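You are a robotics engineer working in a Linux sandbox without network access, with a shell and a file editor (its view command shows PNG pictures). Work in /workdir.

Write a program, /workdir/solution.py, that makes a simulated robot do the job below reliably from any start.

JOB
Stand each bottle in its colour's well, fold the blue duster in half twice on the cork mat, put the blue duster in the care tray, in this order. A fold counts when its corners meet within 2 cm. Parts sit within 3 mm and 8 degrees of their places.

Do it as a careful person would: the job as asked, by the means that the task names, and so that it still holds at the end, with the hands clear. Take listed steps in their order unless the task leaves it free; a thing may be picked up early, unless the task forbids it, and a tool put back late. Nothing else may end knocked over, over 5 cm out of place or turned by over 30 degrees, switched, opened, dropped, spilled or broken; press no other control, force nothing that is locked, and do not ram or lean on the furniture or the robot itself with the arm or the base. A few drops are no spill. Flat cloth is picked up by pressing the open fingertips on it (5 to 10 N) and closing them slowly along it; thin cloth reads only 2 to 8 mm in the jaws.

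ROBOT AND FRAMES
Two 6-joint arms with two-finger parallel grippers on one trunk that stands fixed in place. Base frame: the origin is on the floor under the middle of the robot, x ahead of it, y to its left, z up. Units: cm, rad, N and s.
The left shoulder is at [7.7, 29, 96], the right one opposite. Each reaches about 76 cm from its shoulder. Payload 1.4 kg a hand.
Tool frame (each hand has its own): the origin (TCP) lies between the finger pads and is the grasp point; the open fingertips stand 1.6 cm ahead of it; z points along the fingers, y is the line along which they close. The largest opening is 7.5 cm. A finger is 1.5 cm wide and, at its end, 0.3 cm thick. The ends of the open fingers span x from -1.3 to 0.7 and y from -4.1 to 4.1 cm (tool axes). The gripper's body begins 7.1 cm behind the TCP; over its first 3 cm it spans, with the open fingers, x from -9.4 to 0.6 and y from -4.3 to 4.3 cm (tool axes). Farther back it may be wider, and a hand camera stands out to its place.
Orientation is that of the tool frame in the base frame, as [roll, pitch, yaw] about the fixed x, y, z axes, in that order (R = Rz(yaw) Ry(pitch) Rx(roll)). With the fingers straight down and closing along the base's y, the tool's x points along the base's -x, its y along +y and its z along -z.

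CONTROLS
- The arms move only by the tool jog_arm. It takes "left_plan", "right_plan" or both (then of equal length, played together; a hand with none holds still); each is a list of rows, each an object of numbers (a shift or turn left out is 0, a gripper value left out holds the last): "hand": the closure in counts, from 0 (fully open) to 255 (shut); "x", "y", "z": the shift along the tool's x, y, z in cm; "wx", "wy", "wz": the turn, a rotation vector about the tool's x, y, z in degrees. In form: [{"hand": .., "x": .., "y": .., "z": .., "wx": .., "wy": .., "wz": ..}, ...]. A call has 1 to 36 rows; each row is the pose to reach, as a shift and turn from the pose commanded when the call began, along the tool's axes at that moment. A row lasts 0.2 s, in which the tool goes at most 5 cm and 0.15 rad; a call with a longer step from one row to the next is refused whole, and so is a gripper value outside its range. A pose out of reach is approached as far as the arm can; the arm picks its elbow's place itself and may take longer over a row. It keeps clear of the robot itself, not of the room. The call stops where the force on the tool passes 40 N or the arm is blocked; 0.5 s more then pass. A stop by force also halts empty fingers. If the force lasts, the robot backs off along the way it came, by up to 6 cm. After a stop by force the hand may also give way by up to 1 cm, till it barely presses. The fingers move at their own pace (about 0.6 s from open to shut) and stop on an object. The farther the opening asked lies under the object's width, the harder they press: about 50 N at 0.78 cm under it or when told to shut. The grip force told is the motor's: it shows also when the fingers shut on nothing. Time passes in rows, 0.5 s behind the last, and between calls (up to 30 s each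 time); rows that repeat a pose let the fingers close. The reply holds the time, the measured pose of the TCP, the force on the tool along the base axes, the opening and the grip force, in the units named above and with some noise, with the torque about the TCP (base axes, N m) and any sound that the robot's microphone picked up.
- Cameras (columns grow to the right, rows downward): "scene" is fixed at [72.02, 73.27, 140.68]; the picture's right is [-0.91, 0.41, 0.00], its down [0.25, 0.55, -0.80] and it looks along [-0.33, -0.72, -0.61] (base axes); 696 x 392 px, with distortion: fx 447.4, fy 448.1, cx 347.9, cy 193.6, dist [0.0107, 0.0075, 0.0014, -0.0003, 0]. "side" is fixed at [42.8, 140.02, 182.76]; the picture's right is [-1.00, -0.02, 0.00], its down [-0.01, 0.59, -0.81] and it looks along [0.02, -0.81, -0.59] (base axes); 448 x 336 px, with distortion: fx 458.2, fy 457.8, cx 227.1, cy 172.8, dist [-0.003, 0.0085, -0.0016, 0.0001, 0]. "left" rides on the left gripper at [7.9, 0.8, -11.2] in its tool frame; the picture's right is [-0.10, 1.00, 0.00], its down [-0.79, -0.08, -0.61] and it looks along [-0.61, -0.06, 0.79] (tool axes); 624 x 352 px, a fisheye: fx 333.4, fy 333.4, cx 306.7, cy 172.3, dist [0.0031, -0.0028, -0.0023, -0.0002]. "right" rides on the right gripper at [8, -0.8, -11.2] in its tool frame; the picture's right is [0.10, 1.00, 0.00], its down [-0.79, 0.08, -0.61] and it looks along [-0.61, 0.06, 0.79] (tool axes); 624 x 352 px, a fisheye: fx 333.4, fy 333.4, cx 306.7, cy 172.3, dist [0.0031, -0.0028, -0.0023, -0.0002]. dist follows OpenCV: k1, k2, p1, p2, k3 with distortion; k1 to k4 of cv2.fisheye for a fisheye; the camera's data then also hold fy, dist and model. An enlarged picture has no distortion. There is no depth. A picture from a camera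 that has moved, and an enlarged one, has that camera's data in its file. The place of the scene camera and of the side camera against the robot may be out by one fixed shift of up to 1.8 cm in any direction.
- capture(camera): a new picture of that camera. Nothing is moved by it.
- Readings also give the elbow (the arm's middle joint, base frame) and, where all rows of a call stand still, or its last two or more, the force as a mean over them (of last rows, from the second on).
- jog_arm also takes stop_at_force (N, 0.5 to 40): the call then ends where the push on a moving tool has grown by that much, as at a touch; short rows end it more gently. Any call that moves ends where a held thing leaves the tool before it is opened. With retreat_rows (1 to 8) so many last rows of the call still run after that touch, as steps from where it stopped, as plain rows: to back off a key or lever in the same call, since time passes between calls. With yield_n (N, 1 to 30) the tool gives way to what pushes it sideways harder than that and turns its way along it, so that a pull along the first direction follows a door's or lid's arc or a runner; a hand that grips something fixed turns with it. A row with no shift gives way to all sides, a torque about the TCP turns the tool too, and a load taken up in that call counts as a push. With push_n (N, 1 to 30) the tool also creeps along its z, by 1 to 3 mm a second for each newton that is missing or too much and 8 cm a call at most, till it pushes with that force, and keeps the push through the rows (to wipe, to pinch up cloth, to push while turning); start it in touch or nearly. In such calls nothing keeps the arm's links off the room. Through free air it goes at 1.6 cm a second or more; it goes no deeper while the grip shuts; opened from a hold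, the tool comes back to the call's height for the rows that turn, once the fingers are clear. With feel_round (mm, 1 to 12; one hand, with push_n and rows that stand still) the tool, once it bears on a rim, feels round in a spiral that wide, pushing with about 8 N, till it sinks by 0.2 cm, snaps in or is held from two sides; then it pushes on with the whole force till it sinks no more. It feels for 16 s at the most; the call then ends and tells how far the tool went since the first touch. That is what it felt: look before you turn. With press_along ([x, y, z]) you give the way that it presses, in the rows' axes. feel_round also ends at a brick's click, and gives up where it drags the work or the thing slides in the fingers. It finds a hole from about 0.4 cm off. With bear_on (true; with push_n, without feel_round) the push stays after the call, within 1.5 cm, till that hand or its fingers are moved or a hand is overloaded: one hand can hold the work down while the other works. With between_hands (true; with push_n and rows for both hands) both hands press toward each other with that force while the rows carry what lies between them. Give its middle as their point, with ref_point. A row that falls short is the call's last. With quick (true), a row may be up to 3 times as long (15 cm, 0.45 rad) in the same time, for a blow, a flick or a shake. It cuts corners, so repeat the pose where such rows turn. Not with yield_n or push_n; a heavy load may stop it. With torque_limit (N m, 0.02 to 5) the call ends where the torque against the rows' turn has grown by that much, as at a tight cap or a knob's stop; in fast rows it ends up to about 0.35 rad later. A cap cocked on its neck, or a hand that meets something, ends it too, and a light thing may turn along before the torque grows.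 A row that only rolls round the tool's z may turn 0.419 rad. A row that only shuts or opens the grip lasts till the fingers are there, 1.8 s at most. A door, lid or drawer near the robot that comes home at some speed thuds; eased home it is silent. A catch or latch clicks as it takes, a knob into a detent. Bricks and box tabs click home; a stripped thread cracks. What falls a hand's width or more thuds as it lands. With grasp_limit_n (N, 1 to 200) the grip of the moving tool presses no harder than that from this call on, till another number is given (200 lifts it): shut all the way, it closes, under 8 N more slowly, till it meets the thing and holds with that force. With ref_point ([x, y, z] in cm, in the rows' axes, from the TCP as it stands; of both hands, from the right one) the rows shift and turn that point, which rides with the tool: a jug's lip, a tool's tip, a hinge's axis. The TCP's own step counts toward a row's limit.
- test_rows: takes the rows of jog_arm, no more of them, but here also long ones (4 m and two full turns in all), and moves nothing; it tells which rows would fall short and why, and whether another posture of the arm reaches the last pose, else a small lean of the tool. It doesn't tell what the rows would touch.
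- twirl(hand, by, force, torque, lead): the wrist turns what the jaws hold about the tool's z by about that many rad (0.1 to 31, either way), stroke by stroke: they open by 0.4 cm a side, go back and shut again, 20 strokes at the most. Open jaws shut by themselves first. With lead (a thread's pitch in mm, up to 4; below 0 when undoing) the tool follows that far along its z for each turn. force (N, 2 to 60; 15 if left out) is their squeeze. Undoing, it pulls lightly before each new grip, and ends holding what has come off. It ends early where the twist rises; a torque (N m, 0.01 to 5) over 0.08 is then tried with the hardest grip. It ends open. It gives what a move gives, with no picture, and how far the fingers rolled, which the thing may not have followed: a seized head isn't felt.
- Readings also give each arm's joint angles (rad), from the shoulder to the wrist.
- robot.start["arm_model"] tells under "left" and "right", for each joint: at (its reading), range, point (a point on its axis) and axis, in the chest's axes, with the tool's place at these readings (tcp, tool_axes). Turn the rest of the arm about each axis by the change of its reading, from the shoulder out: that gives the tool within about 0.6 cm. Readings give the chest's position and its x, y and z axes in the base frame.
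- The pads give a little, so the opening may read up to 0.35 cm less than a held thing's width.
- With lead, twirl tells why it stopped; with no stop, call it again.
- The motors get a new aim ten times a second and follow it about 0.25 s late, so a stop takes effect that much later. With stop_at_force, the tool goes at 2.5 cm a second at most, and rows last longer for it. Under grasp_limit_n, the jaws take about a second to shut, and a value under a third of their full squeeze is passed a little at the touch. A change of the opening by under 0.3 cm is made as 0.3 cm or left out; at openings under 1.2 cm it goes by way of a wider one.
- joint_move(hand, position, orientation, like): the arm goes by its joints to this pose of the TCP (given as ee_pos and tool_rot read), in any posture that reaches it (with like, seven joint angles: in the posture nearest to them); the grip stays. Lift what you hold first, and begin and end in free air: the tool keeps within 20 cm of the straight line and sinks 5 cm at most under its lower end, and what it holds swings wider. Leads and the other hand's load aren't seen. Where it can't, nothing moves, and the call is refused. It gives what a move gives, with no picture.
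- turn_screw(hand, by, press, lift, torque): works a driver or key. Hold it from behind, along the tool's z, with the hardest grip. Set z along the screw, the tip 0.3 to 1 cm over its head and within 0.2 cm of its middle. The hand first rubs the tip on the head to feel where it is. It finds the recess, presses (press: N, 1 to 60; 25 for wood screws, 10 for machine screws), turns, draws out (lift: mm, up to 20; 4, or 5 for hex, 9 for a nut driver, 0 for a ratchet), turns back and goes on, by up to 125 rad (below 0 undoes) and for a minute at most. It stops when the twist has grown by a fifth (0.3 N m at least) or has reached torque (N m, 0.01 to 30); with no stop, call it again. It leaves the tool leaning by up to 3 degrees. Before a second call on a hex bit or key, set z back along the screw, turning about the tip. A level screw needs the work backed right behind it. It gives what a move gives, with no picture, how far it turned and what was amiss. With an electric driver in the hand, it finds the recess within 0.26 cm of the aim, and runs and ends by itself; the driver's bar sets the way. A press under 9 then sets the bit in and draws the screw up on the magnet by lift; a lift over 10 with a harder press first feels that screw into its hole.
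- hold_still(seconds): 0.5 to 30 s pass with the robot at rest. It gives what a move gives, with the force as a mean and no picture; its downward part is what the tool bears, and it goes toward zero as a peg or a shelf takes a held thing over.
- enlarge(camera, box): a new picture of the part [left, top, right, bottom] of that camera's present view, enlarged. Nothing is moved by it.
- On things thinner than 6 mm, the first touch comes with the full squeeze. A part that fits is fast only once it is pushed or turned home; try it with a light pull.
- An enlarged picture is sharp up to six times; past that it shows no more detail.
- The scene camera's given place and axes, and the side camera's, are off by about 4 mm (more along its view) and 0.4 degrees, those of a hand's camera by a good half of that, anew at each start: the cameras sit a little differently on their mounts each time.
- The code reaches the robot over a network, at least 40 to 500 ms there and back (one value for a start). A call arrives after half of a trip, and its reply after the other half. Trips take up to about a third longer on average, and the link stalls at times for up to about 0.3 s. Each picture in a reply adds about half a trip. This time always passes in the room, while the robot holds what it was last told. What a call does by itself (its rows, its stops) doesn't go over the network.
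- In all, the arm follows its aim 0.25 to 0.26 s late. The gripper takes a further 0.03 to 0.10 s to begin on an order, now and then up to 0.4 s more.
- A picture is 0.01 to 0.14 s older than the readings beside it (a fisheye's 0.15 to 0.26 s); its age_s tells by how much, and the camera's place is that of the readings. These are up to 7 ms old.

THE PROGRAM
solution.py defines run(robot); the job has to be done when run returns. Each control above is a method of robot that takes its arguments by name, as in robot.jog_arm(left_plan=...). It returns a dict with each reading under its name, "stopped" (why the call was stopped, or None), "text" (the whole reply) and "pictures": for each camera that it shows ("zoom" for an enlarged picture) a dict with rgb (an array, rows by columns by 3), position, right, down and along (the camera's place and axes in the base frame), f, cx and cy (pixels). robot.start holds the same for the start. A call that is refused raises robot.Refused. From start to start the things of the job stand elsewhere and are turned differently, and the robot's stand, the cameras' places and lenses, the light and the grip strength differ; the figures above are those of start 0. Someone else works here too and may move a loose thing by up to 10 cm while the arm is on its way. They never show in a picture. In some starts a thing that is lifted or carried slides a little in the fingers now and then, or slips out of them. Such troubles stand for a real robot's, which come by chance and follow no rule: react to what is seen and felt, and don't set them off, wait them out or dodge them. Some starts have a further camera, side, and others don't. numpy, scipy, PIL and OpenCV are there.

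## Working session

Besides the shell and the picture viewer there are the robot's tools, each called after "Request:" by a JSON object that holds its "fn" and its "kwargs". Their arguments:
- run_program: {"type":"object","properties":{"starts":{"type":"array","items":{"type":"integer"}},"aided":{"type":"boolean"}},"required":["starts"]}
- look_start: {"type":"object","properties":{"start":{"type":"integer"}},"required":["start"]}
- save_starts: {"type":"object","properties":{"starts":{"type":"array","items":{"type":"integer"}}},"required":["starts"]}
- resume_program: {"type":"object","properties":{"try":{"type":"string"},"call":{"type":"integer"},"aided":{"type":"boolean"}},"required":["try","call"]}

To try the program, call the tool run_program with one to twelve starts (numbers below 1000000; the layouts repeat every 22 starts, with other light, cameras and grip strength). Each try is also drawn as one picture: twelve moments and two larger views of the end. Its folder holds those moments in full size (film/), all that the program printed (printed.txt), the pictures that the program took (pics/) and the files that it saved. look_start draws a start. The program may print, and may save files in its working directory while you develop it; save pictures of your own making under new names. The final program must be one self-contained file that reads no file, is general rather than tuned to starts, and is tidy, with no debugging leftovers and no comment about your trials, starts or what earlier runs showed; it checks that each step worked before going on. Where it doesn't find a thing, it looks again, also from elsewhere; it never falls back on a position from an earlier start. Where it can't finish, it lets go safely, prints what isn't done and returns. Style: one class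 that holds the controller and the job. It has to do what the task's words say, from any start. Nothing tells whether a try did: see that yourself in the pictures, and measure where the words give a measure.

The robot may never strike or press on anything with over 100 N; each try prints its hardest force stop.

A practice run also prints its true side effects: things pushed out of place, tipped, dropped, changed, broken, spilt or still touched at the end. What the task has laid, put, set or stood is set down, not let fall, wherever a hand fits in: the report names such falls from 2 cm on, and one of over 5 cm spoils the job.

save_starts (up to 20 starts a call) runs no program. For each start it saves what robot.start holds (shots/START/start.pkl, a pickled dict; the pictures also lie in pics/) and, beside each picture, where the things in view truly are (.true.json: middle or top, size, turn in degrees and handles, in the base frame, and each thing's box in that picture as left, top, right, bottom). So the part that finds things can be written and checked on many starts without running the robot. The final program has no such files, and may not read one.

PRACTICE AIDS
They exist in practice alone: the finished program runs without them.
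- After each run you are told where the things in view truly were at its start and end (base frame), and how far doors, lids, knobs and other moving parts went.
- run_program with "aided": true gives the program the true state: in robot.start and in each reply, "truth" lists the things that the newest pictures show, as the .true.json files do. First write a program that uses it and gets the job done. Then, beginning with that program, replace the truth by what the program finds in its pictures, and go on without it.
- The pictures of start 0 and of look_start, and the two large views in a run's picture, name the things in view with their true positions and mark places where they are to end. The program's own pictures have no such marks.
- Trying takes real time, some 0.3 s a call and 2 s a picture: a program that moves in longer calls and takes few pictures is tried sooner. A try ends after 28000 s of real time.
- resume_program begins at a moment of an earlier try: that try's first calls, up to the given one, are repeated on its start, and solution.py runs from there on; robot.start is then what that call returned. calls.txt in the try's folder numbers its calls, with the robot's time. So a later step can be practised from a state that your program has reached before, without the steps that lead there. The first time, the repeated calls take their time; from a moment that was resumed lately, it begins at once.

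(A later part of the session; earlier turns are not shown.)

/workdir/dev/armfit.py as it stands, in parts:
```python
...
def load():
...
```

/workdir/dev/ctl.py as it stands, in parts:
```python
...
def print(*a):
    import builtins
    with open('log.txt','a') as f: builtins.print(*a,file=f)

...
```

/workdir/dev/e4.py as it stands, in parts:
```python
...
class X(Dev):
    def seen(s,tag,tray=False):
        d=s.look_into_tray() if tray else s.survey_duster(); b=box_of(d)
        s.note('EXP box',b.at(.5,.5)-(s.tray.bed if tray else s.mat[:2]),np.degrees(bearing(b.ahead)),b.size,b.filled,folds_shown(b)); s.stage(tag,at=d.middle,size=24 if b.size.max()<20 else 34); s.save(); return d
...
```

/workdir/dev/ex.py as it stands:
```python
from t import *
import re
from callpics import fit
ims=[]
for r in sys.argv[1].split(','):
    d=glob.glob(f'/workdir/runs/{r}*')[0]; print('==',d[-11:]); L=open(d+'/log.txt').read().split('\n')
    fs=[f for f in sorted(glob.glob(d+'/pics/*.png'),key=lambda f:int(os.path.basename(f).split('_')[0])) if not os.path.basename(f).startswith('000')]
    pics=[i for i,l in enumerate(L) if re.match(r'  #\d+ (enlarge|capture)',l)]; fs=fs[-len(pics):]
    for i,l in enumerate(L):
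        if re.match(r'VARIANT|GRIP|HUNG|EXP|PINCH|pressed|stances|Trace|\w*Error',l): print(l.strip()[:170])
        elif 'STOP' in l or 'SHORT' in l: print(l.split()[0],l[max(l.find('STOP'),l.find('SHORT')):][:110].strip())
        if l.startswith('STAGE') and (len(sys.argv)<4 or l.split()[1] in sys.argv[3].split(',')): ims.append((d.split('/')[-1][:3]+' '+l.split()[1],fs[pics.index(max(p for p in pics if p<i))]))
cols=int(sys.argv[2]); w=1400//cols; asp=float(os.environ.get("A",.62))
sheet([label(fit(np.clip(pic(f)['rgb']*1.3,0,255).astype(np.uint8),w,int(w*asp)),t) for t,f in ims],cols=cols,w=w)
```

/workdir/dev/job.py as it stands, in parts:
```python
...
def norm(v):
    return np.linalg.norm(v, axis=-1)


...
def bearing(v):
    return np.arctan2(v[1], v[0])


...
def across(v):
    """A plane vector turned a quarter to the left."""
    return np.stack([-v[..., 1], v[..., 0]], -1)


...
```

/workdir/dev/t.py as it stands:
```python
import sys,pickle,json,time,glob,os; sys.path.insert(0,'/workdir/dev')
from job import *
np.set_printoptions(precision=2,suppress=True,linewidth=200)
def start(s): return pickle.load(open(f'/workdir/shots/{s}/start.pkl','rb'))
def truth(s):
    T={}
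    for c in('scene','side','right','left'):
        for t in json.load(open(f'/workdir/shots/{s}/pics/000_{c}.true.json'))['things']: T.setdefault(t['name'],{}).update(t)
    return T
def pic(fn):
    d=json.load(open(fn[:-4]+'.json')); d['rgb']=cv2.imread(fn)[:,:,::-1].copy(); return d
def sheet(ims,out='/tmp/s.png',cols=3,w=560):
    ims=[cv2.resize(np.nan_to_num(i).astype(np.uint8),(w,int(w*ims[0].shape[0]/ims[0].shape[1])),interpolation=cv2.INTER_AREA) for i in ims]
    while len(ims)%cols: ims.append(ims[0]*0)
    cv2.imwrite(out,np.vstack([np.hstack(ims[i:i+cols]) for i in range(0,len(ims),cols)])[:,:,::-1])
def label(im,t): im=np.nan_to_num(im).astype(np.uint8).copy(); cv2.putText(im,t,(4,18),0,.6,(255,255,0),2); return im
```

```bash
cd /workdir/runs; for d in 087*; do echo == $d $(grep VARIANT $d/log.txt | cut -c9-); grep '^CURL' $d/log.txt | sed -e 's/CURL //' -e 's/  */ /g' -e 's/0,/,/g' | awk '{ if ($3=="before" && $5+0<=0.9) printf "   [%s %s %s %s%s%s%s]", $1,$2,$5,$7,$8" ",$9" ",$10; else printf "\n %s", $0}'; echo; done
```

```text
== 087_start88 {bite: 2.90, irons: ((0.70, 7, 0), (0.70, 7, 8))}
   [FL c3 0.04 [-0.31.7] z 2.50]
 FR c0 before seen 3.31 true [4.8 4.1] z 3.20 diag 32.37
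 FR c0 (0.7, 7, 0) seen 3.31 true [4.8 6.3] z 1.20 diag 30.78
 FR c0 (0.7, 7, 8) seen 3.31 true [7.7 5.7] z 1.40 diag 29.19   [NL c2 0.33 [0.6 -0.4] z]   [NR c1 0.36 [0.4 -0.6] z]
 FL c3 before seen 2.33 true [1.1 1.7] z 1.00 diag 38.44
 FL c3 (0.7, 7, 0) seen 2.33 true [1.5 1.7] z 0.10 diag 38.11
 FL c3 (0.7, 7, 8) seen 2.33 true [0.4 1.7] z 0.00 diag 38.96
 FR c0 before seen 5.74 true [4.9 8.5] z 2.00 diag 31.29
 FR c0 (0.7, 7, 0) seen 5.74 true [0.5 1.3] z 0.10 diag 39.27
 FR c0 (0.7, 7, 8) seen 5.74 true [-0.5 1.7] z 0.10 diag 39.68   [NL c2 -0.17 [0.3 -0.4] z]   [NR c1 0.53 [0.9 -0.2] z]
== 087_start89 {bite0: 2.60, bite: 2.30, irons: ((0.70, 7, 0), (0.70, 7, 8))}
   [FL c3 0.51 [-0.20.5] z 0.10]   [FR c2 0.39 [-0.30.1] z 0.90]
 NL c0 before seen 0.94 true [0.5 0.4] z 1.10 diag 41.02
 NL c0 (0.7, 7, 0) seen 0.94 true [0.5 0.1] z 0.60 diag 41.24
 NL c0 (0.7, 7, 8) seen 0.94 true [0.6 0.2] z 0.70 diag 41.10   [NR c1 0.80 [0.60.3] z 0.50]
== 087_start90 {bite0: 2.30, bite: 1.80, irons: ((0.70, 7, 0), (0.70, 7, 8))}

 FL c3 before seen 1.23 true [0.8 1.6] z 1.00 diag 39.05
 FL c3 (0.7, 7, 0) seen 1.23 true [-0.1 1.4] z 1.10 diag 39.84
 FL c3 (0.7, 7, 8) seen 1.23 true [-0.7 1.2] z 0.40 diag 40.35   [FR c2 0.13 [-0.10.1] z 1.00]   [NL c0 0.58 [0.6 -0.1] z]
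 NR c1 before seen 1.05 true [0.7 0.6] z 0.50 diag 39.41
 NR c1 (0.7, 7, 0) seen 1.05 true [0.7 0.6] z 0.40 diag 39.41
 NR c1 (0.7, 7, 8) seen 1.05 true [0.8 0.5] z 0.40 diag 39.40
== 087_start91 {bite: 2.90, irons: ((0.70, 7, 8), (0.70, 14, 2))}
   [FL c0 0.44 [-0.0.4] z 0.80]
 FR c3 before seen 2.13 true [0.9 1.7] z 1.00 diag 37.41
 FR c3 (0.7, 7, 8) seen 2.13 true [-0.2 1.3] z 0.90 diag 38.54
 FR c3 (0.7, 14, 2) seen 2.13 true [-0.6 2. ] z 0.40 diag 38.34
 NL c1 before seen 2.38 true [1.2 1.6] z 1.30 diag 38.33
 NL c1 (0.7, 7, 8) seen 2.38 true [0.9 1.2] z 0.30 diag 38.83
 NL c1 (0.7, 14, 2) seen 2.38 true [1.1 1.3] z 0.10 diag 38.61   [NR c2 0.56 [0.80.7] z 1.20]
== 087_start92 {bite0: 2.60, bite: 2.30, irons: ((0.70, 7, 8), (0.70, 14, 2))}
   [FL c0 0.52 [2.41. ] z]   [FR c3 -0.19 [1.20.8] z 2.90]
 NL c1 before seen 1.30 true [ 1.2 -0.1] z 0.80 diag 37.19
 NL c1 (0.7, 7, 8) seen 1.30 true [ 1.3 -0.2] z 0.60 diag 37.17
 NL c1 (0.7, 14, 2) seen 1.30 true [ 1.4 -0.2] z 0.70 diag 37.11   [NR c2 0.55 [-0.20.5] z 0.10]
== 087_start93 {bite0: 2.30, bite: 1.80, irons: ((0.70, 7, 8), (0.70, 14, 2))}
   [FL c1 0.12 [-0.40. ] z]   [FR c0 0.19 [-0.30.4] z 0.60]   [NL c2 0.33 [-0.10.1] z 0.10]   [NR c3 0.51 [0.5 -0.1] z]
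 FL c0 before seen 3.26 true [3.1 0.9] z 0.10 diag 38.03
 FL c0 (0.7, 7, 8) seen 3.26 true [-0.1 1.9] z 0.90 diag 39.16
 FL c0 (0.7, 14, 2) seen 3.26 true [2.9 0.2] z 0.90 diag 38.03   [FR c1 0.70 [0.32. ] z]
 NL c3 before seen 0.96 true [ 2.7 -0.5] z 0.60 diag 38.35
 NL c3 (0.7, 7, 8) seen 0.96 true [ 2.8 -0.3] z 0.70 diag 38.13
 NL c3 (0.7, 14, 2) seen 0.96 true [ 2.7 -0.3] z 0.50 diag 38.19
 NR c2 before seen 0.93 true [0.6 1.2] z -0.20 diag 38.03
 NR c2 (0.7, 7, 8) seen 0.93 true [0.7 1.3] z -0.20 diag 37.89
 NR c2 (0.7, 14, 2) seen 0.93 true [0.7 1.4] z -0.20 diag 37.83
== 087_start94 {bite: 2.90, irons: ((-1.40, 7, 0), (1.50, 7, 8))}
   [FL c3 0.85 [0.61.3] z 0.90]
 FR c0 before seen 1.13 true [0.4 2.6] z 0.40 diag 39.04
 FR c0 (-1.4, 7, 0) seen 1.13 true [0.3 1.9] z 0.40 diag 39.60
 FR c0 (1.5, 7, 8) seen 1.13 true [1.1 0.5] z 0.30 diag 40.04   [NL c2 0.71 [0.5 -0.3] z]   [NR c1 0.57 [0.3 -0. ]]
== 087_start95 {bite0: 2.60, bite: 2.30, irons: ((-1.40, 7, 0), (1.50, 7, 8))}

 FL c3 before seen 2.08 true [3.8 3.1] z 0.20 diag 34.18
 FL c3 (-1.4, 7, 0) seen 2.08 true [0.8 2.5] z 0.30 diag 36.42
 FL c3 (1.5, 7, 8) seen 2.08 true [0.8 2.5] z 0.30 diag 36.42   [FR c0 -0.08 [2.1 -0.2] z]   [NL c2 0.41 [1.5 -0.9] z]
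 NR c1 before seen 0.91 true [-0.2 1.2] z 0.10 diag 36.42
 NR c1 (-1.4, 7, 0) seen 0.91 true [-0.8 0.5] z 0.10 diag 37.05
 NR c1 (1.5, 7, 8) seen 0.91 true [-0.6 0.8] z 0.10 diag 36.70
== 087_start96 {bite0: 2.30, bite: 1.80, irons: ((-1.40, 7, 0), (1.50, 7, 8))}
   [FL c2 0.87 [0.0.6] z 1.10]   [FR c1 0.40 [0.0.1] z 0.30]   [NL c3 -0.09 [0.2 -0.6] z]   [NR c0 0.54 [0.10.3] z 0.10]
== 087_start97 {bite: 2.90, irons: ((-1.40, 12, 0), (-1.40, 12, 0))}

 FL c3 before seen 1.17 true [1.2 1.4] z 1.10 diag 38.96
 FL c3 (-1.4, 12, 0) seen 1.17 true [-0.1 0.8] z 1.20 diag 40.13
 FL c3 (-1.4, 12, 0) seen 1.17 true [-0. 0.9] z 1.20 diag 39.85   [FR c0 0.23 [-0.50.3] z 0.10]   [NL c2 0.20 [0.5 -0.3] z]   [NR c1 0.76 [1.10.5] z 0.60]
== 087_start98 {bite0: 2.60, bite: 2.30, irons: ((-1.40, 12, 0), (-1.40, 12, 0))}
   [FL c3 0.86 [0.91.2] z 0.90]   [FR c0 0.80 [0.20.7] z 1.20]   [NL c2 0.44 [0.3 -0.2] z]   [NR c1 0.76 [0.30.1] z 0.10]
== 087_start99 {bite0: 2.30, bite: 1.80, irons: ((-1.40, 12, 0), (-1.40, 12, 0))}

 FL c1 before seen 5.33 true [7.7 6. ] z 2.40 diag 30.44
 FL c1 (-1.4, 12, 0) seen 5.33 true [3.4 1.3] z 0.10 diag 36.74
 FL c1 (-1.4, 12, 0) seen 5.33 true [2.5 1. ] z 0.10 diag 37.49   [FR c2 -0.05 [-0.70.9] z 0.60]   [NL c0 0.16 [0.3 -0.2] z]   [NR c3 0.54 [0.30.6] z 1.10]
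```

```bash
cd /workdir/runs; for s in 89 91 93 94 96 97 98; do d=087_start$s; echo == $d; grep -h -E '^EXP|^BOX [12t]|STAGE (pinched2|hung2)|^seen|^pressed' $d/log.txt | awk '/^BOX 1/{p=1} p{print} /^EXP (tray|survey2)/{if($2=="tray"||c++>0)exit}' | grep -v survey0 | sed -e 's/ d .*//' -e 's/0,/,/g' -e 's/0)/)/g' | cut -c1-150 | head -15; done; cd ../dev; A=.75 python3 ex.py 087_start89,087_start91,087_start93,087_start96,087_start97 4 survey1,pinched2,hung2,survey2 > /dev/null
```

```text
== 087_start89
BOX 1 None 1 [-17.32 -19.44] 0.00 [14.2 29.6] 1.00
EXP survey1 ((-3.9, 10.2, 0.1), (-3.3, -18.0, 0.1), (-3.1, -19.3, 0.7), (-3.2, 9.5, 0.1))
seen left [0. 0.] 0.24 0.24 0.00
pressed left [ 0.34 -0.2  -0.07]
STAGE pinched2 297 [-8.1 -3.9  2.3] [-25.4 -46.3  21.3]
EXP pinched2 ((-6.1, 8.1, 0.1), (-4.5, -14.9, 0.1), (-4.7, -15.0, 1.0), (-6.0, 7.5, 0.3))
STAGE hung2 300 [-7.7  3.4 17.7] [-25.4 -46.3  21.3]
EXP hung2 ((-6.0, 1.7, 4.0), (-3.8, 4.3, 6.1), (-3.8, 2.1, 6.2), (-4.8, 4.2, 5.6))
BOX 2 None 2 [-19.26 -12.91] -9.46 [14.22 14.63] 0.97
EXP survey2 ((-8.6, -0.2, 0.1), (-3.7, -2.0, 0.2), (-4.2, -2.2, 0.1), (-4.0, -0.5, 0.1))
seen right [ 0.4 -0.2] 0.02 0.15 0.00
pressed right [ 1.03 -0.2   0.4 ]
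EXP pinched3 ((-9.0, -0.2, 0.1), (-3.8, -1.6, 0.2), (-4.3, -1.9, 0.1), (-4.8, -0.2, 0.1))
EXP in3 ((-8.2, -33.3, 1.1), (-2.5, -35.4, 1.0), (-2.7, -36.0, 0.4), (-4.9, -34.2, 0.7))
BOX tray [-0.35 -0.73] 10.52 [16.56 18.35] 0.98
== 087_start91
BOX 1 None 1 [-13.57 -19.53] -1.25 [14.09 29.5 ] 1.00
EXP survey1 ((0.9, 9.5, 0.9), (0.5, 8.9, 0.5), (-0.8, -18.8, 0.1), (-0.2, -18.3, 2.7))
seen left [0. 0.] 0.28 0.28 0.00
pressed left [ 0.35 -0.34  0.25]
STAGE pinched2 312 [-3.9 -4.2  2.3] [-21.6 -44.8  21.3]
EXP pinched2 ((-0.4, 5.1, 1.0), (-0.4, 5.2, 0.7), (-2.8, -17.4, 0.1), (-2.3, -15.6, 1.2))
STAGE hung2 315 [-4.1  3.  17.6] [-21.6 -44.8  21.3]
EXP hung2 ((0.1, 6.9, 8.7), (0.8, 4.6, 8.0), (-0.1, 4.4, 5.0), (-0.6, 0.5, 6.6))
BOX 2 None None [-16.21 -13.44] -15.52 [13.86 16.76] 0.94
EXP survey2 ((1.3, -3.2, 1.4), (0.7, -4.8, 0.8), (0.2, -0.3, 1.2), (0.8, -4.4, 0.6))
seen right [-1.2  1. ] 0.19 1.00 0.01
pressed right [-1.13  1.03  0.12]
seen left [-0.4  0. ] 0.09 0.24 0.02
== 087_start93
BOX 1 None 1 [-18.08 -19.84] -0.44 [14.21 29.8 ] 1.01
EXP survey1 ((-3.9, -19.3, 0.9), (-3.6, 9.7, 0.8), (-4.7, 10.0, 0.1), (-4.3, -19.0, 0.2))
seen left [0.2 0. ] 0.16 0.24 0.00
pressed left [ 0.46 -0.13 -0.07]
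STAGE pinched2 234 [-8.7 -4.1  2.2] [-25.6 -36.2  21.1]
EXP pinched2 ((-6.4, -17.0, 1.0), (-6.0, 6.3, 0.7), (-6.3, 6.2, 0.1), (-6.3, -17.3, 0.2))
STAGE hung2 237 [-8.1  3.1 17.5] [-25.6 -36.2  21.1]
EXP hung2 ((-4.2, -0.4, 4.7), (-4.2, 4.9, 7.0), (-4.5, 2.2, 6.3), (-3.6, 1.3, 3.7))
BOX 2 None None [-18.54 -13.89] -9.46 [14.29 16.23] 0.94
EXP survey2 ((-2.3, -1.8, 0.1), (-2.1, -2.8, 1.6), (-2.3, -2.5, 0.8), (-2.8, 0.4, 0.1))
seen right [-0.6  1. ] 0.05 0.82 0.02
pressed right [-0.52  0.97 -0.11]
seen left [0.  0.2] 0.17 0.18 0.03
seen left [-0.4 -0.4] 0.14 0.61 0.00
pressed left [-0.1  -1.28  0.15]
== 087_start94
BOX 1 None 1 [-12.02 -20.28] 0.00 [14.2 30. ] 1.01
EXP survey1 ((1.9, -19.4, 1.0), (1.8, -20.0, 0.1), (2.2, 9.6, 0.3), (1.3, 8.2, 1.1))
seen left [0.  0.2] 0.18 0.18 0.01
pressed left [ 0.33 -0.24  0.12]
STAGE pinched2 248 [-2.9 -4.1  2.2] [-19.6 -40.2  21.2]
EXP pinched2 ((0.0, -15.8, 1.0), (0.0, -16.3, 0.1), (0.5, 7.8, 0.3), (-0.6, 6.2, 1.1))
STAGE hung2 251 [-2.4  3.2 17.6] [-19.6 -40.2  21.2]
EXP hung2 ((1.6, 2.1, 5.6), (1.2, 2.8, 4.6), (1.6, 5.4, 4.8), (0.3, 6.2, 6.9))
BOX 2 None 2 [-12.47 -14.32] -6.58 [14.29 15.49] 0.98
EXP survey2 ((2.7, -2.2, 0.1), (2.2, -1.9, 0.2), (3.3, -0.3, 0.3), (2.2, -1.8, 1.3))
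seen right [-0.6  0.8] 0.35 0.72 0.04
pressed right [-0.37  0.57  0.25]
EXP pinched3 ((2.7, -2.1, 0.1), (2.0, -1.6, 0.2), (3.0, 0.1, 0.3), (1.8, -1.9, 1.3))
EXP in3 ((-2.1, -34.7, 0.4), (-2.9, -34.2, 0.5), (-2.3, -32.7, 0.9), (-3.1, -35.9, 1.8))
BOX tray [-0.05 -0.03] 6.71 [17.21 18.41] 0.97
== 087_start96
BOX 1 None 1 [-16.58 -19.67] 0.00 [14.4 29.4] 1.01
EXP survey1 ((-2.8, -19.5, 0.1), (-2.8, -19.7, 0.3), (-2.1, 9.2, 1.0), (-2.3, 9.8, 0.4))
seen left [0.2 0. ] 0.19 0.30 0.01
pressed left [ 0.69 -0.43  0.02]
STAGE pinched2 335 [-7.4 -4.1  2.1] [-24.1 -40.5  21. ]
EXP pinched2 ((-4.3, -16.2, 0.1), (-4.7, -16.1, 0.4), (-3.9, 7.2, 1.0), (-3.8, 7.7, 0.4))
STAGE hung2 338 [-6.9  3.3 17.5] [-24.1 -40.5  21. ]
EXP hung2 ((-4.0, 3.8, 4.1), (-3.7, 2.6, 4.7), (-3.6, 5.5, 5.1), (-3.8, 4.5, 4.1))
BOX 2 None 2 [-16.75 -13.4 ] -4.97 [14.36 14.4 ] 1.01
EXP survey2 ((-2.6, -0.5, 0.1), (-4.6, -0.9, 0.1), (-1.2, -0.7, 0.9), (-1.5, -0.1, 0.4))
seen right [ 0.  -0.2] 0.00 0.22 0.00
pressed right [0.94 0.07 0.37]
EXP pinched3 ((-2.4, -0.7, 0.1), (-4.4, -1.2, 0.1), (-1.2, -0.9, 0.9), (-1.4, -0.4, 0.6))
EXP in3 ((-2.1, -35.6, 0.8), (-2.6, -35.6, 0.6), (-1.4, -36.1, 1.6), (-1.4, -35.6, 1.5))
BOX tray [ 0.4 -1.1] 0.00 [16.8 17. ] 0.99
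== 087_start97
BOX 1 None 1 [-18.46 -20.35] 1.19 [14.71 30.31] 1.00
EXP survey1 ((-3.9, -19.4, 0.3), (-5.1, -19.0, 0.1), (-4.3, 10.1, 0.1), (-4.6, 9.3, 1.4))
seen left [0.2 0. ] 0.04 0.10 0.00
pressed left [ 0.37 -0.13  0.2 ]
STAGE pinched2 248 [-9.6 -4.1  2.3] [-26.3 -45.6  21.3]
EXP pinched2 ((-6.1, -16.2, 0.4), (-6.6, -16.3, 0.1), (-6.8, 9.6, 0.1), (-6.5, 6.8, 1.4))
STAGE hung2 251 [-8.7  3.3 17.7] [-26.3 -45.6  21.3]
EXP hung2 ((-4.8, 2.3, 5.4), (-6.6, 3.6, 4.6), (-6.6, 4.5, 1.3), (-7.9, 6.2, 5.6))
BOX 2 None None [-18.25 -15.28] 1.22 [14.63 16.5 ] 0.97
EXP survey2 ((-3.8, -2.2, 0.1), (-5.5, -1.2, 0.1), (-6.3, 2.8, 0.1), (-5.5, -0.4, 1.3))
seen right [0.  0.4] 0.08 0.30 0.02
pressed right [0.02 0.78 0.04]
seen left [-0.2 -0.2] 0.12 0.19 0.04
pressed left [-0.11 -0.08  0.47]
seen right [ 0.2 -1.2] 2.39 2.84 0.00
== 087_start98
BOX 1 None 1 [ -7.32 -20.08] -1.59 [14.28 29.78] 1.00
EXP survey1 ((6.8, -19.9, 0.9), (6.6, -19.8, 0.7), (7.1, 9.4, 0.4), (6.4, 8.1, 1.0))
seen left [0.  0.2] 0.53 0.53 0.05
pressed left [ 0.35 -0.41  0.24]
STAGE pinched2 260 [ 2.4 -4.7  2.4] [-14.5 -44.8  21.1]
EXP pinched2 ((4.8, -16.6, 0.7), (4.7, -16.9, 0.6), (5.3, 6.8, 0.4), (4.3, 5.5, 1.1))
STAGE hung2 263 [ 3.   3.2 17.5] [-14.5 -44.8  21.1]
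EXP hung2 ((6.2, 2.8, 5.2), (6.1, 2.5, 4.7), (5.9, 4.7, 4.5), (4.6, 4.9, 6.3))
BOX 2 None 2 [ -7.8  -14.53] -3.07 [14.69 15.02] 1.00
EXP survey2 ((7.3, -2.2, 0.1), (6.9, -1.0, 0.1), (7.3, -0.1, 0.2), (6.3, -1.2, 1.2))
seen right [0.  0.4] 0.00 0.38 0.02
pressed right [0.58 0.39 0.21]
EXP pinched3 ((7.6, -2.4, 0.1), (7.3, -1.2, 0.1), (7.5, -0.5, 0.4), (6.4, -1.6, 1.4))
EXP in3 ((-0.4, -37.1, 0.4), (-0.4, -36.5, 0.4), (-0.5, -36.2, 1.0), (-1.9, -37.3, 1.8))
BOX tray [ 0.7  -1.79] -5.31 [16.54 18.31] 0.98
```

View /tmp/s.png

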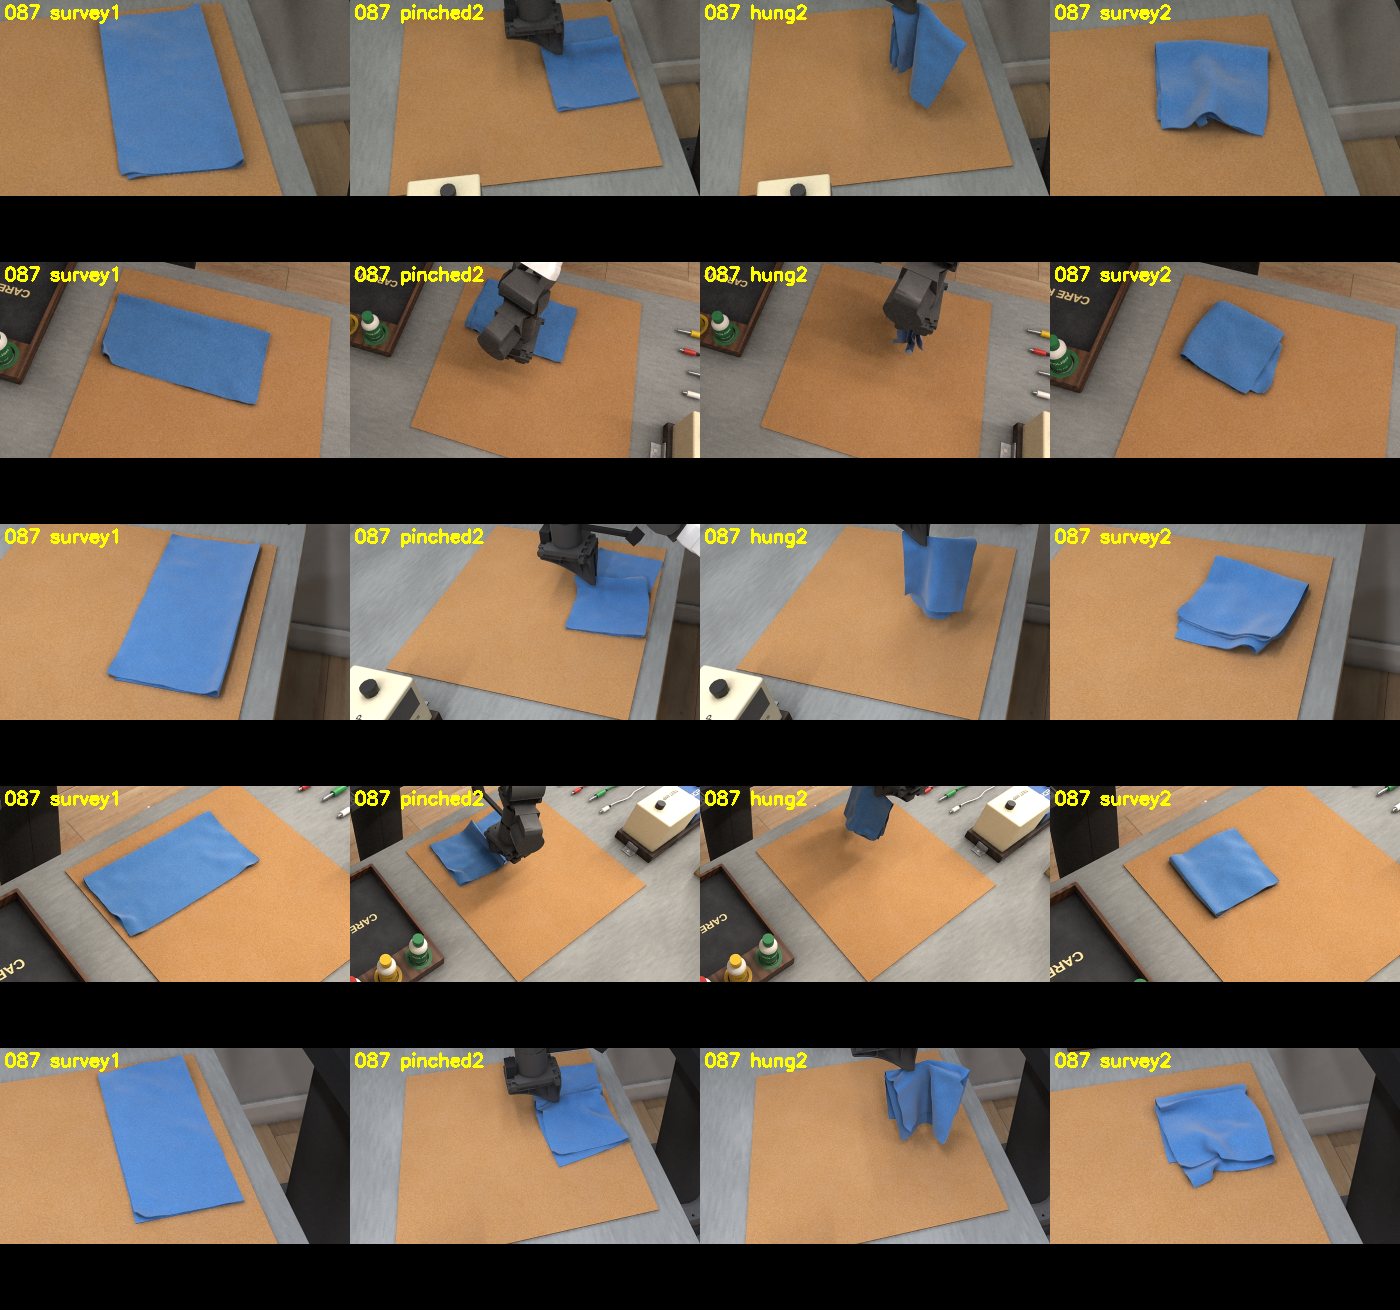

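```bash
cd /workdir/dev; cat > miss.py <<'E'
from t import *
import re,pickle
rows=[]
for d in sorted(glob.glob(f'/workdir/runs/{sys.argv[1]}*')):
    L=open(d+'/log.txt').read().split('\n'); st={}; seen={}
    for i,l in enumerate(L):
        if l.startswith('MAP'): m=pickle.load(open(f'{d}/map{int(l.split()[1]):03d}.pkl','rb'))
        if l.startswith('BOX'): kp=l.split()[2]; sh=l.split()[3]
        if l.startswith('seen'): seen[l.split()[1]]=np.array(re.findall(r'\[([^\]]*)\]',l)[0].split(),float)
        if l.startswith('tip off'):
            h=l.split()[2]; v=re.findall(r'\[([^\]]*)\]',l); st[h]=[np.array(x.split(),float) for x in v]
        if l.startswith('pressed'): h=l.split()[1]; st[h].append(np.array(re.findall(r'\[([^\]]*)\]',l)[0].split(),float))
        if l.startswith('PINCH') and len(l.split())==4 and l.split()[1]!='walk':
            h=l.split()[2]; p=m['spots'][h]; w=float(l.split()[3][1:])
            if p['end'] or not p['slide'] or p['step'] or len(st.get(h,[]))<3: continue
            k=m['corners'][:,:2]; j=norm(k-p['anchor']).argmin(); u=p['inward']; end=p['anchor']+st[h][2][:2]; off=st[h][2][:2]-seen[h]
            if norm(k[j]-p['anchor'])<p['width']: rows.append((round((end-k[j])@u,1),round((end-k[j])@across(u),1),w,h[0],d[-2:],'c%d'%j,kp[0],round(p['width']-1.2,1),'slip',round(off@u,1),round(off@across(u),1),'z',st[h][2][2],np.degrees(st[h][1]).round(),round(np.degrees(bearing(u)))))
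            st.pop(h)
for r in sorted(rows,key=lambda r:r[0]): print(*r)
E
python3 miss.py 087
```

```text
-3.8 1.1 0.17 r 91 c0 l 2.9 slip -0.7 0.6 z -0.01 [ 1. 27. 88.] -1
-2.8 3.4 0.33 l 92 c1 N 2.6 slip -0.3 0.1 z 0.13 [ 17. -11. -34.] -125
-2.7 1.0 0.16 r 89 c0 l 2.3 slip -0.3 0.5 z 0.42 [-2. 17. 95.] 5
-2.6 1.3 0.19 l 90 c1 N 2.3 slip -0.9 0.5 z 0.4 [-0. -0. -6.] -96
-1.9 0.2 0.2 r 88 c0 l 2.9 slip -0.2 0.4 z 0.32 [-17.  23. 127.] 44
-1.5 2.5 0.0 l 90 c1 N 2.3 slip -0.5 0.1 z 0.29 [  3.  -2. -30.] -120
-0.2 3.0 0.35 l 89 c2 N 2.6 slip -0.6 -0.1 z 0.34 [ 11.  -5. -23.] -113
-0.1 1.0 0.19 l 90 c1 N 2.3 slip -0.8 0.5 z 0.29 [ 0. -0. 11.] -79
0.6 -2.3 0.0 r 90 c3 N 2.3 slip -0.7 0.2 z -0.0 [26.  3.  9.] 97
0.6 -3.5 0.22 r 97 c3 N 3.0 slip -0.8 -0.8 z 0.45 [28. 12. 24.] 113
0.7 -1.6 0.15 r 90 c3 N 2.3 slip -0.7 -0.5 z -0.43 [10.  1.  7.] 98
1.2 1.4 0.11 r 96 c1 l 1.8 slip -0.6 0.5 z -2.16 [ -1.   1. 108.] 18
1.3 0.5 0.19 r 99 c2 l 1.8 slip -0.5 0.2 z -0.07 [ 0. 13. 87.] -3
1.4 0.9 0.0 r 90 c2 l 1.8 slip -0.5 0.4 z 0.26 [-2. 29. 93.] 5
1.4 1.1 0.0 r 90 c2 l 1.8 slip -0.4 0.4 z 0.1 [-1. 30. 91.] 2
1.4 0.8 0.0 r 96 c0 l 1.8 slip -0.4 0.6 z 0.41 [ 7. 29. 76.] -13
1.5 -0.1 0.15 r 90 c3 l 1.8 slip -0.5 0.2 z 0.12 [ 5. 21. 78.] -12
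1.5 0.8 0.11 r 90 c2 l 1.8 slip -0.4 0.3 z 0.1 [ -6.  17. 109.] 20
1.5 0.2 0.15 l 90 c3 r 1.8 slip -0.5 -0.1 z -0.23 [ -0.  -0. -73.] 17
1.5 -0.3 0.18 l 92 c2 r 2.3 slip -0.6 -0.8 z -0.16 [ 13. -21. -59.] 31
1.5 -0.5 0.14 l 93 c0 r 1.8 slip -0.4 -0.7 z 0.19 [ 28. -35. -51.] 32
1.5 0.6 0.19 r 96 c0 l 1.8 slip -0.4 0.6 z 0.37 [10. 30. 72.] -14
1.6 0.0 0.16 l 89 c3 r 2.3 slip -0.4 -0.1 z -0.11 [ -0.   0. -74.] 16
1.6 0.2 0.18 l 93 c1 N 2.3 slip -0.7 0.1 z -0.12 [14.  6. 26.] -64
1.6 0.2 0.0 r 93 c0 l 1.8 slip -0.3 0.1 z -0.19 [ 2.  6. 78.] -12
1.6 -0.1 0.16 l 96 c3 r 1.8 slip -0.3 -0.1 z 0.04 [ -1.   1. -68.] 22
1.6 -0.3 0.19 l 96 c2 r 1.8 slip -0.3 -0.0 z 0.08 [  0.  -0. -95.] -4
1.7 -0.2 0.0 l 90 c0 r 1.8 slip -0.2 0.0 z 0.1 [  0.  -0. -99.] -9
1.7 0.2 0.18 r 93 c0 l 1.8 slip -0.3 0.2 z 0.02 [ 1.  5. 79.] -11
1.7 -1.1 0.2 l 98 c3 r 2.3 slip -0.4 -0.3 z 0.22 [  3.  -6. -61.] 29
1.9 -0.2 0.22 r 93 c1 l 1.8 slip -0.3 -0.1 z -0.11 [  0.   0. 112.] 23
2.0 -0.2 0.0 l 90 c0 r 1.8 slip -0.0 -0.1 z 0.1 [  0.  -0. -97.] -7
2.0 0.4 0.0 r 90 c2 l 1.8 slip -0.1 0.3 z 0.15 [ -6.  14. 113.] 23
2.0 1.2 0.22 r 92 c3 l 2.3 slip 0.8 -0.1 z 0.52 [ 8. 33. 77.] -12
2.0 0.9 0.07 r 92 c0 l 2.3 slip 0.1 0.0 z 0.21 [  1.   0. 109.] 19
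2.0 -1.4 0.29 r 93 c3 N 2.3 slip -0.5 -0.6 z 0.37 [ 35. -14. -23.] 60
2.0 -0.1 0.05 l 96 c2 r 1.8 slip -0.2 -0.1 z 0.07 [ -0.  -0. -95.] -5
2.0 -0.4 0.17 r 99 c3 N 2.3 slip -0.4 -0.2 z 0.16 [18. -3. -9.] 80
2.1 0.9 0.2 r 97 c3 l 2.9 slip -0.8 0.5 z -0.14 [ 7. 25. 73.] -16
2.2 0.1 0.0 l 92 c0 r 2.3 slip -0.0 -0.0 z -0.06 [ 0. -0. 69.] -21
2.2 0.8 0.18 l 92 c0 N 2.6 slip -0.7 0.4 z -0.19 [ 7.  5. 32.] -58
2.2 0.7 0.27 l 94 c1 N 3.0 slip -0.2 -0.1 z 0.34 [-0. -0. 50.] -39
2.2 -0.3 0.25 l 99 c1 N 2.3 slip -0.2 0.0 z 0.29 [ 0.  0. 49.] -41
2.3 -0.6 0.15 l 94 c3 r 2.9 slip -0.6 -0.2 z 0.12 [  3.  -8. -67.] 23
2.4 -1.4 0.18 r 96 c3 N 2.3 slip -0.4 0.4 z 0.52 [ 39.  -7. -11.] 73
2.5 1.1 0.11 r 92 c3 l 2.3 slip 0.1 -0.6 z 0.54 [ -7.  36. 101.] 16
2.5 -0.2 0.15 l 92 c0 r 2.3 slip -0.1 -0.1 z -0.05 [ 0. -0. 75.] -15
2.5 0.9 0.19 r 94 c0 l 2.9 slip -0.5 0.6 z 0.13 [ 9. 37. 77.] -10
2.5 0.5 0.17 r 97 c0 l 2.9 slip -0.7 0.7 z 0.24 [-1. 15. 96.] 6
2.5 0.9 0.2 l 97 c3 r 2.9 slip -0.0 0.2 z 0.21 [ 0. -0. 47.] -44
2.5 1.0 0.14 r 98 c0 l 2.3 slip -0.3 0.6 z 0.04 [ 4. 29. 83.] -6
2.6 -0.4 0.2 r 91 c3 N 3.0 slip -0.6 -0.2 z -0.12 [21. -1. -2.] 87
2.6 0.3 0.37 l 91 c1 N 3.0 slip -0.2 -1.1 z 0.36 [ 0.  0. 45.] -45
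2.6 0.0 0.27 r 94 c3 N 3.0 slip -0.3 0.1 z 0.19 [  0.   0. -29.] 62
2.6 1.1 0.0 l 95 c1 N 2.6 slip -0.2 0.0 z -0.08 [ 0. -0. 10.] -81
2.6 -0.2 0.17 l 97 c3 r 2.9 slip -0.4 -0.2 z 0.15 [ -0.   0. -73.] 17
2.7 -0.1 0.29 l 98 c1 N 2.6 slip -0.1 -0.1 z 0.74 [ 1.  0. 61.] -29
2.8 -0.3 0.0 r 88 c1 N 3.0 slip -0.4 -0.1 z -0.16 [  0.  -0. -29.] 62
2.8 0.2 0.16 r 95 c0 l 2.3 slip 0.1 0.1 z 0.12 [  0.   0. 116.] 26
2.8 1.2 0.2 r 98 c3 N 2.6 slip 0.1 -0.0 z 0.3 [ -8.  22. 111.] 26
2.9 0.0 0.18 l 88 c2 N 3.0 slip -0.4 0.1 z 0.24 [ 0.  0. 52.] -38
2.9 0.2 0.2 r 91 c3 N 3.0 slip -0.2 0.1 z -0.17 [ -0.   1. 124.] 34
3.0 -0.6 0.27 l 88 c3 r 2.9 slip -0.4 -0.2 z 0.19 [  1.  -2. -64.] 26
3.0 0.4 0.2 l 91 c0 N 3.0 slip -0.4 0.1 z 0.11 [ 0. -0. 32.] -59
3.0 -1.5 0.18 r 92 c2 N 2.6 slip -0.0 -0.7 z 0.53 [ 41. -13. -18.] 62
3.1 -1.0 0.22 l 88 c3 r 2.9 slip -0.2 -0.2 z 0.27 [ -1. -15. -94.] -4
3.2 0.0 0.18 r 95 c3 N 2.6 slip 0.1 0.1 z -0.06 [ -0.  -0. -37.] 53
3.4 1.6 0.2 r 88 c0 l 2.9 slip -0.1 1.1 z 0.12 [22. 44. 64.] 5
3.4 -0.2 0.97 l 97 c1 N 3.0 slip 0.5 -1.0 z 0.52 [ 0.  0. 69.] -21
3.5 0.1 0.43 l 88 c1 N 3.0 slip 0.4 0.3 z 0.78 [-0. -3. 77.] -13
3.6 -0.7 0.16 r 89 c3 N 2.6 slip 0.4 -0.6 z 0.64 [ 15.  -9. 147.] 38
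4.4 -1.7 0.24 r 88 c3 N 3.0 slip 0.2 -1.0 z 0.46 [44. 22. 25.] 72
```

```bash
cd /workdir; grep -n -A14 -E '^def (stance_axes|stance_of|upright|tool_axes|make_row|gaps_between|arm_corners)' src/10_geom.py | grep -v '^--' | cut -d- -f2- | cut -c1-130 | grep -v '^$' | head -80
```

```text
48:def tool_axes(heading, tilt, roll=0.0):
    """Fingers leaning by `tilt` from straight down toward `heading`, rolled about themselves."""
    return turn(UP * heading) @ turn([0, -tilt, 0]) @ DOWN @ turn(UP * roll)
53:def stance_axes(stance):
    """Tool axes of a stance: the lean of the fingers along x and y, and the way the hand faces."""
    return turn([stance[1], -stance[0], 0]) @ turn(UP * stance[2]) @ DOWN
58:def stance_of(axes):
    lean = unit(axes[:2, 2]) * np.arccos(np.clip(-axes[2, 2], -1, 1))
    return np.r_[lean, bearing(turn([-lean[1], lean[0], 0]) @ -axes[:, 0])]
63:def upright(facing, lean=0.0):
    """The stance with both fingertips level that faces this way and leans that way too."""
    return np.r_[lean * direction(facing), facing]
68:def gaps_between(first, second):
    """For each ball of one body, its least gap to the balls of another."""
    return (norm(first[0][:, None] - second[0]) - second[1]).min(1) - first[1]
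73:def make_row(shift=(0, 0, 0), spin=(0, 0, 0), opening=None):
    row = dict(zip(("x", "y", "z", "wx", "wy", "wz"), np.r_[shift, np.degrees(spin)].tolist()))
    if opening is not None:
        row["hand"] = int(round(255 * (1 - opening / FULL_OPENING)))
    return row
# ---------------------------------------------------------------- kinematics
def arm_geometry(model, chest):
    """Link lengths and joint conventions of an arm, from the robot's own model."""
    used = [0, 1, 3, 4, 5, 6]
    point, axis = np.array(model["point"])[used] + chest, unit(np.array(model["axis"])[used])
    tcp, axes = np.array(model["tcp"]) + chest, np.array(model["tool_axes"]).T
    wrist = point[4] + axis[4] * ((point[5] - point[4]) @ axis[4])
136:def arm_corners(arm, position, axes):
    """Centres and radii of the balls by which an arm meets the other one."""
    angles, wrist = link_angles(arm, position, axes)[0], position - axes @ arm.hand
    forearm = turn(UP * angles[0]) @ turn([0, angles[1] + angles[2], 0])
    pitched = forearm @ turn([0, angles[3], 0])
    frames = ((position, axes), (wrist, pitched @ turn([-angles[4], 0, 0])), (wrist, pitched),
              (wrist - arm.links[2] * pitched[:, 2], forearm))
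    return (np.concatenate([origin + balls[:, :3] @ turned.T
                            for (origin, turned), balls in zip(frames, ARM_CORNERS)]),
            np.concatenate(ARM_CORNERS)[:, 3])
def true_pose(arm, error, position, axes):
    """Where the tool really is when it reads this pose."""
    joints = inverse(arm, position, axes)[0]
```

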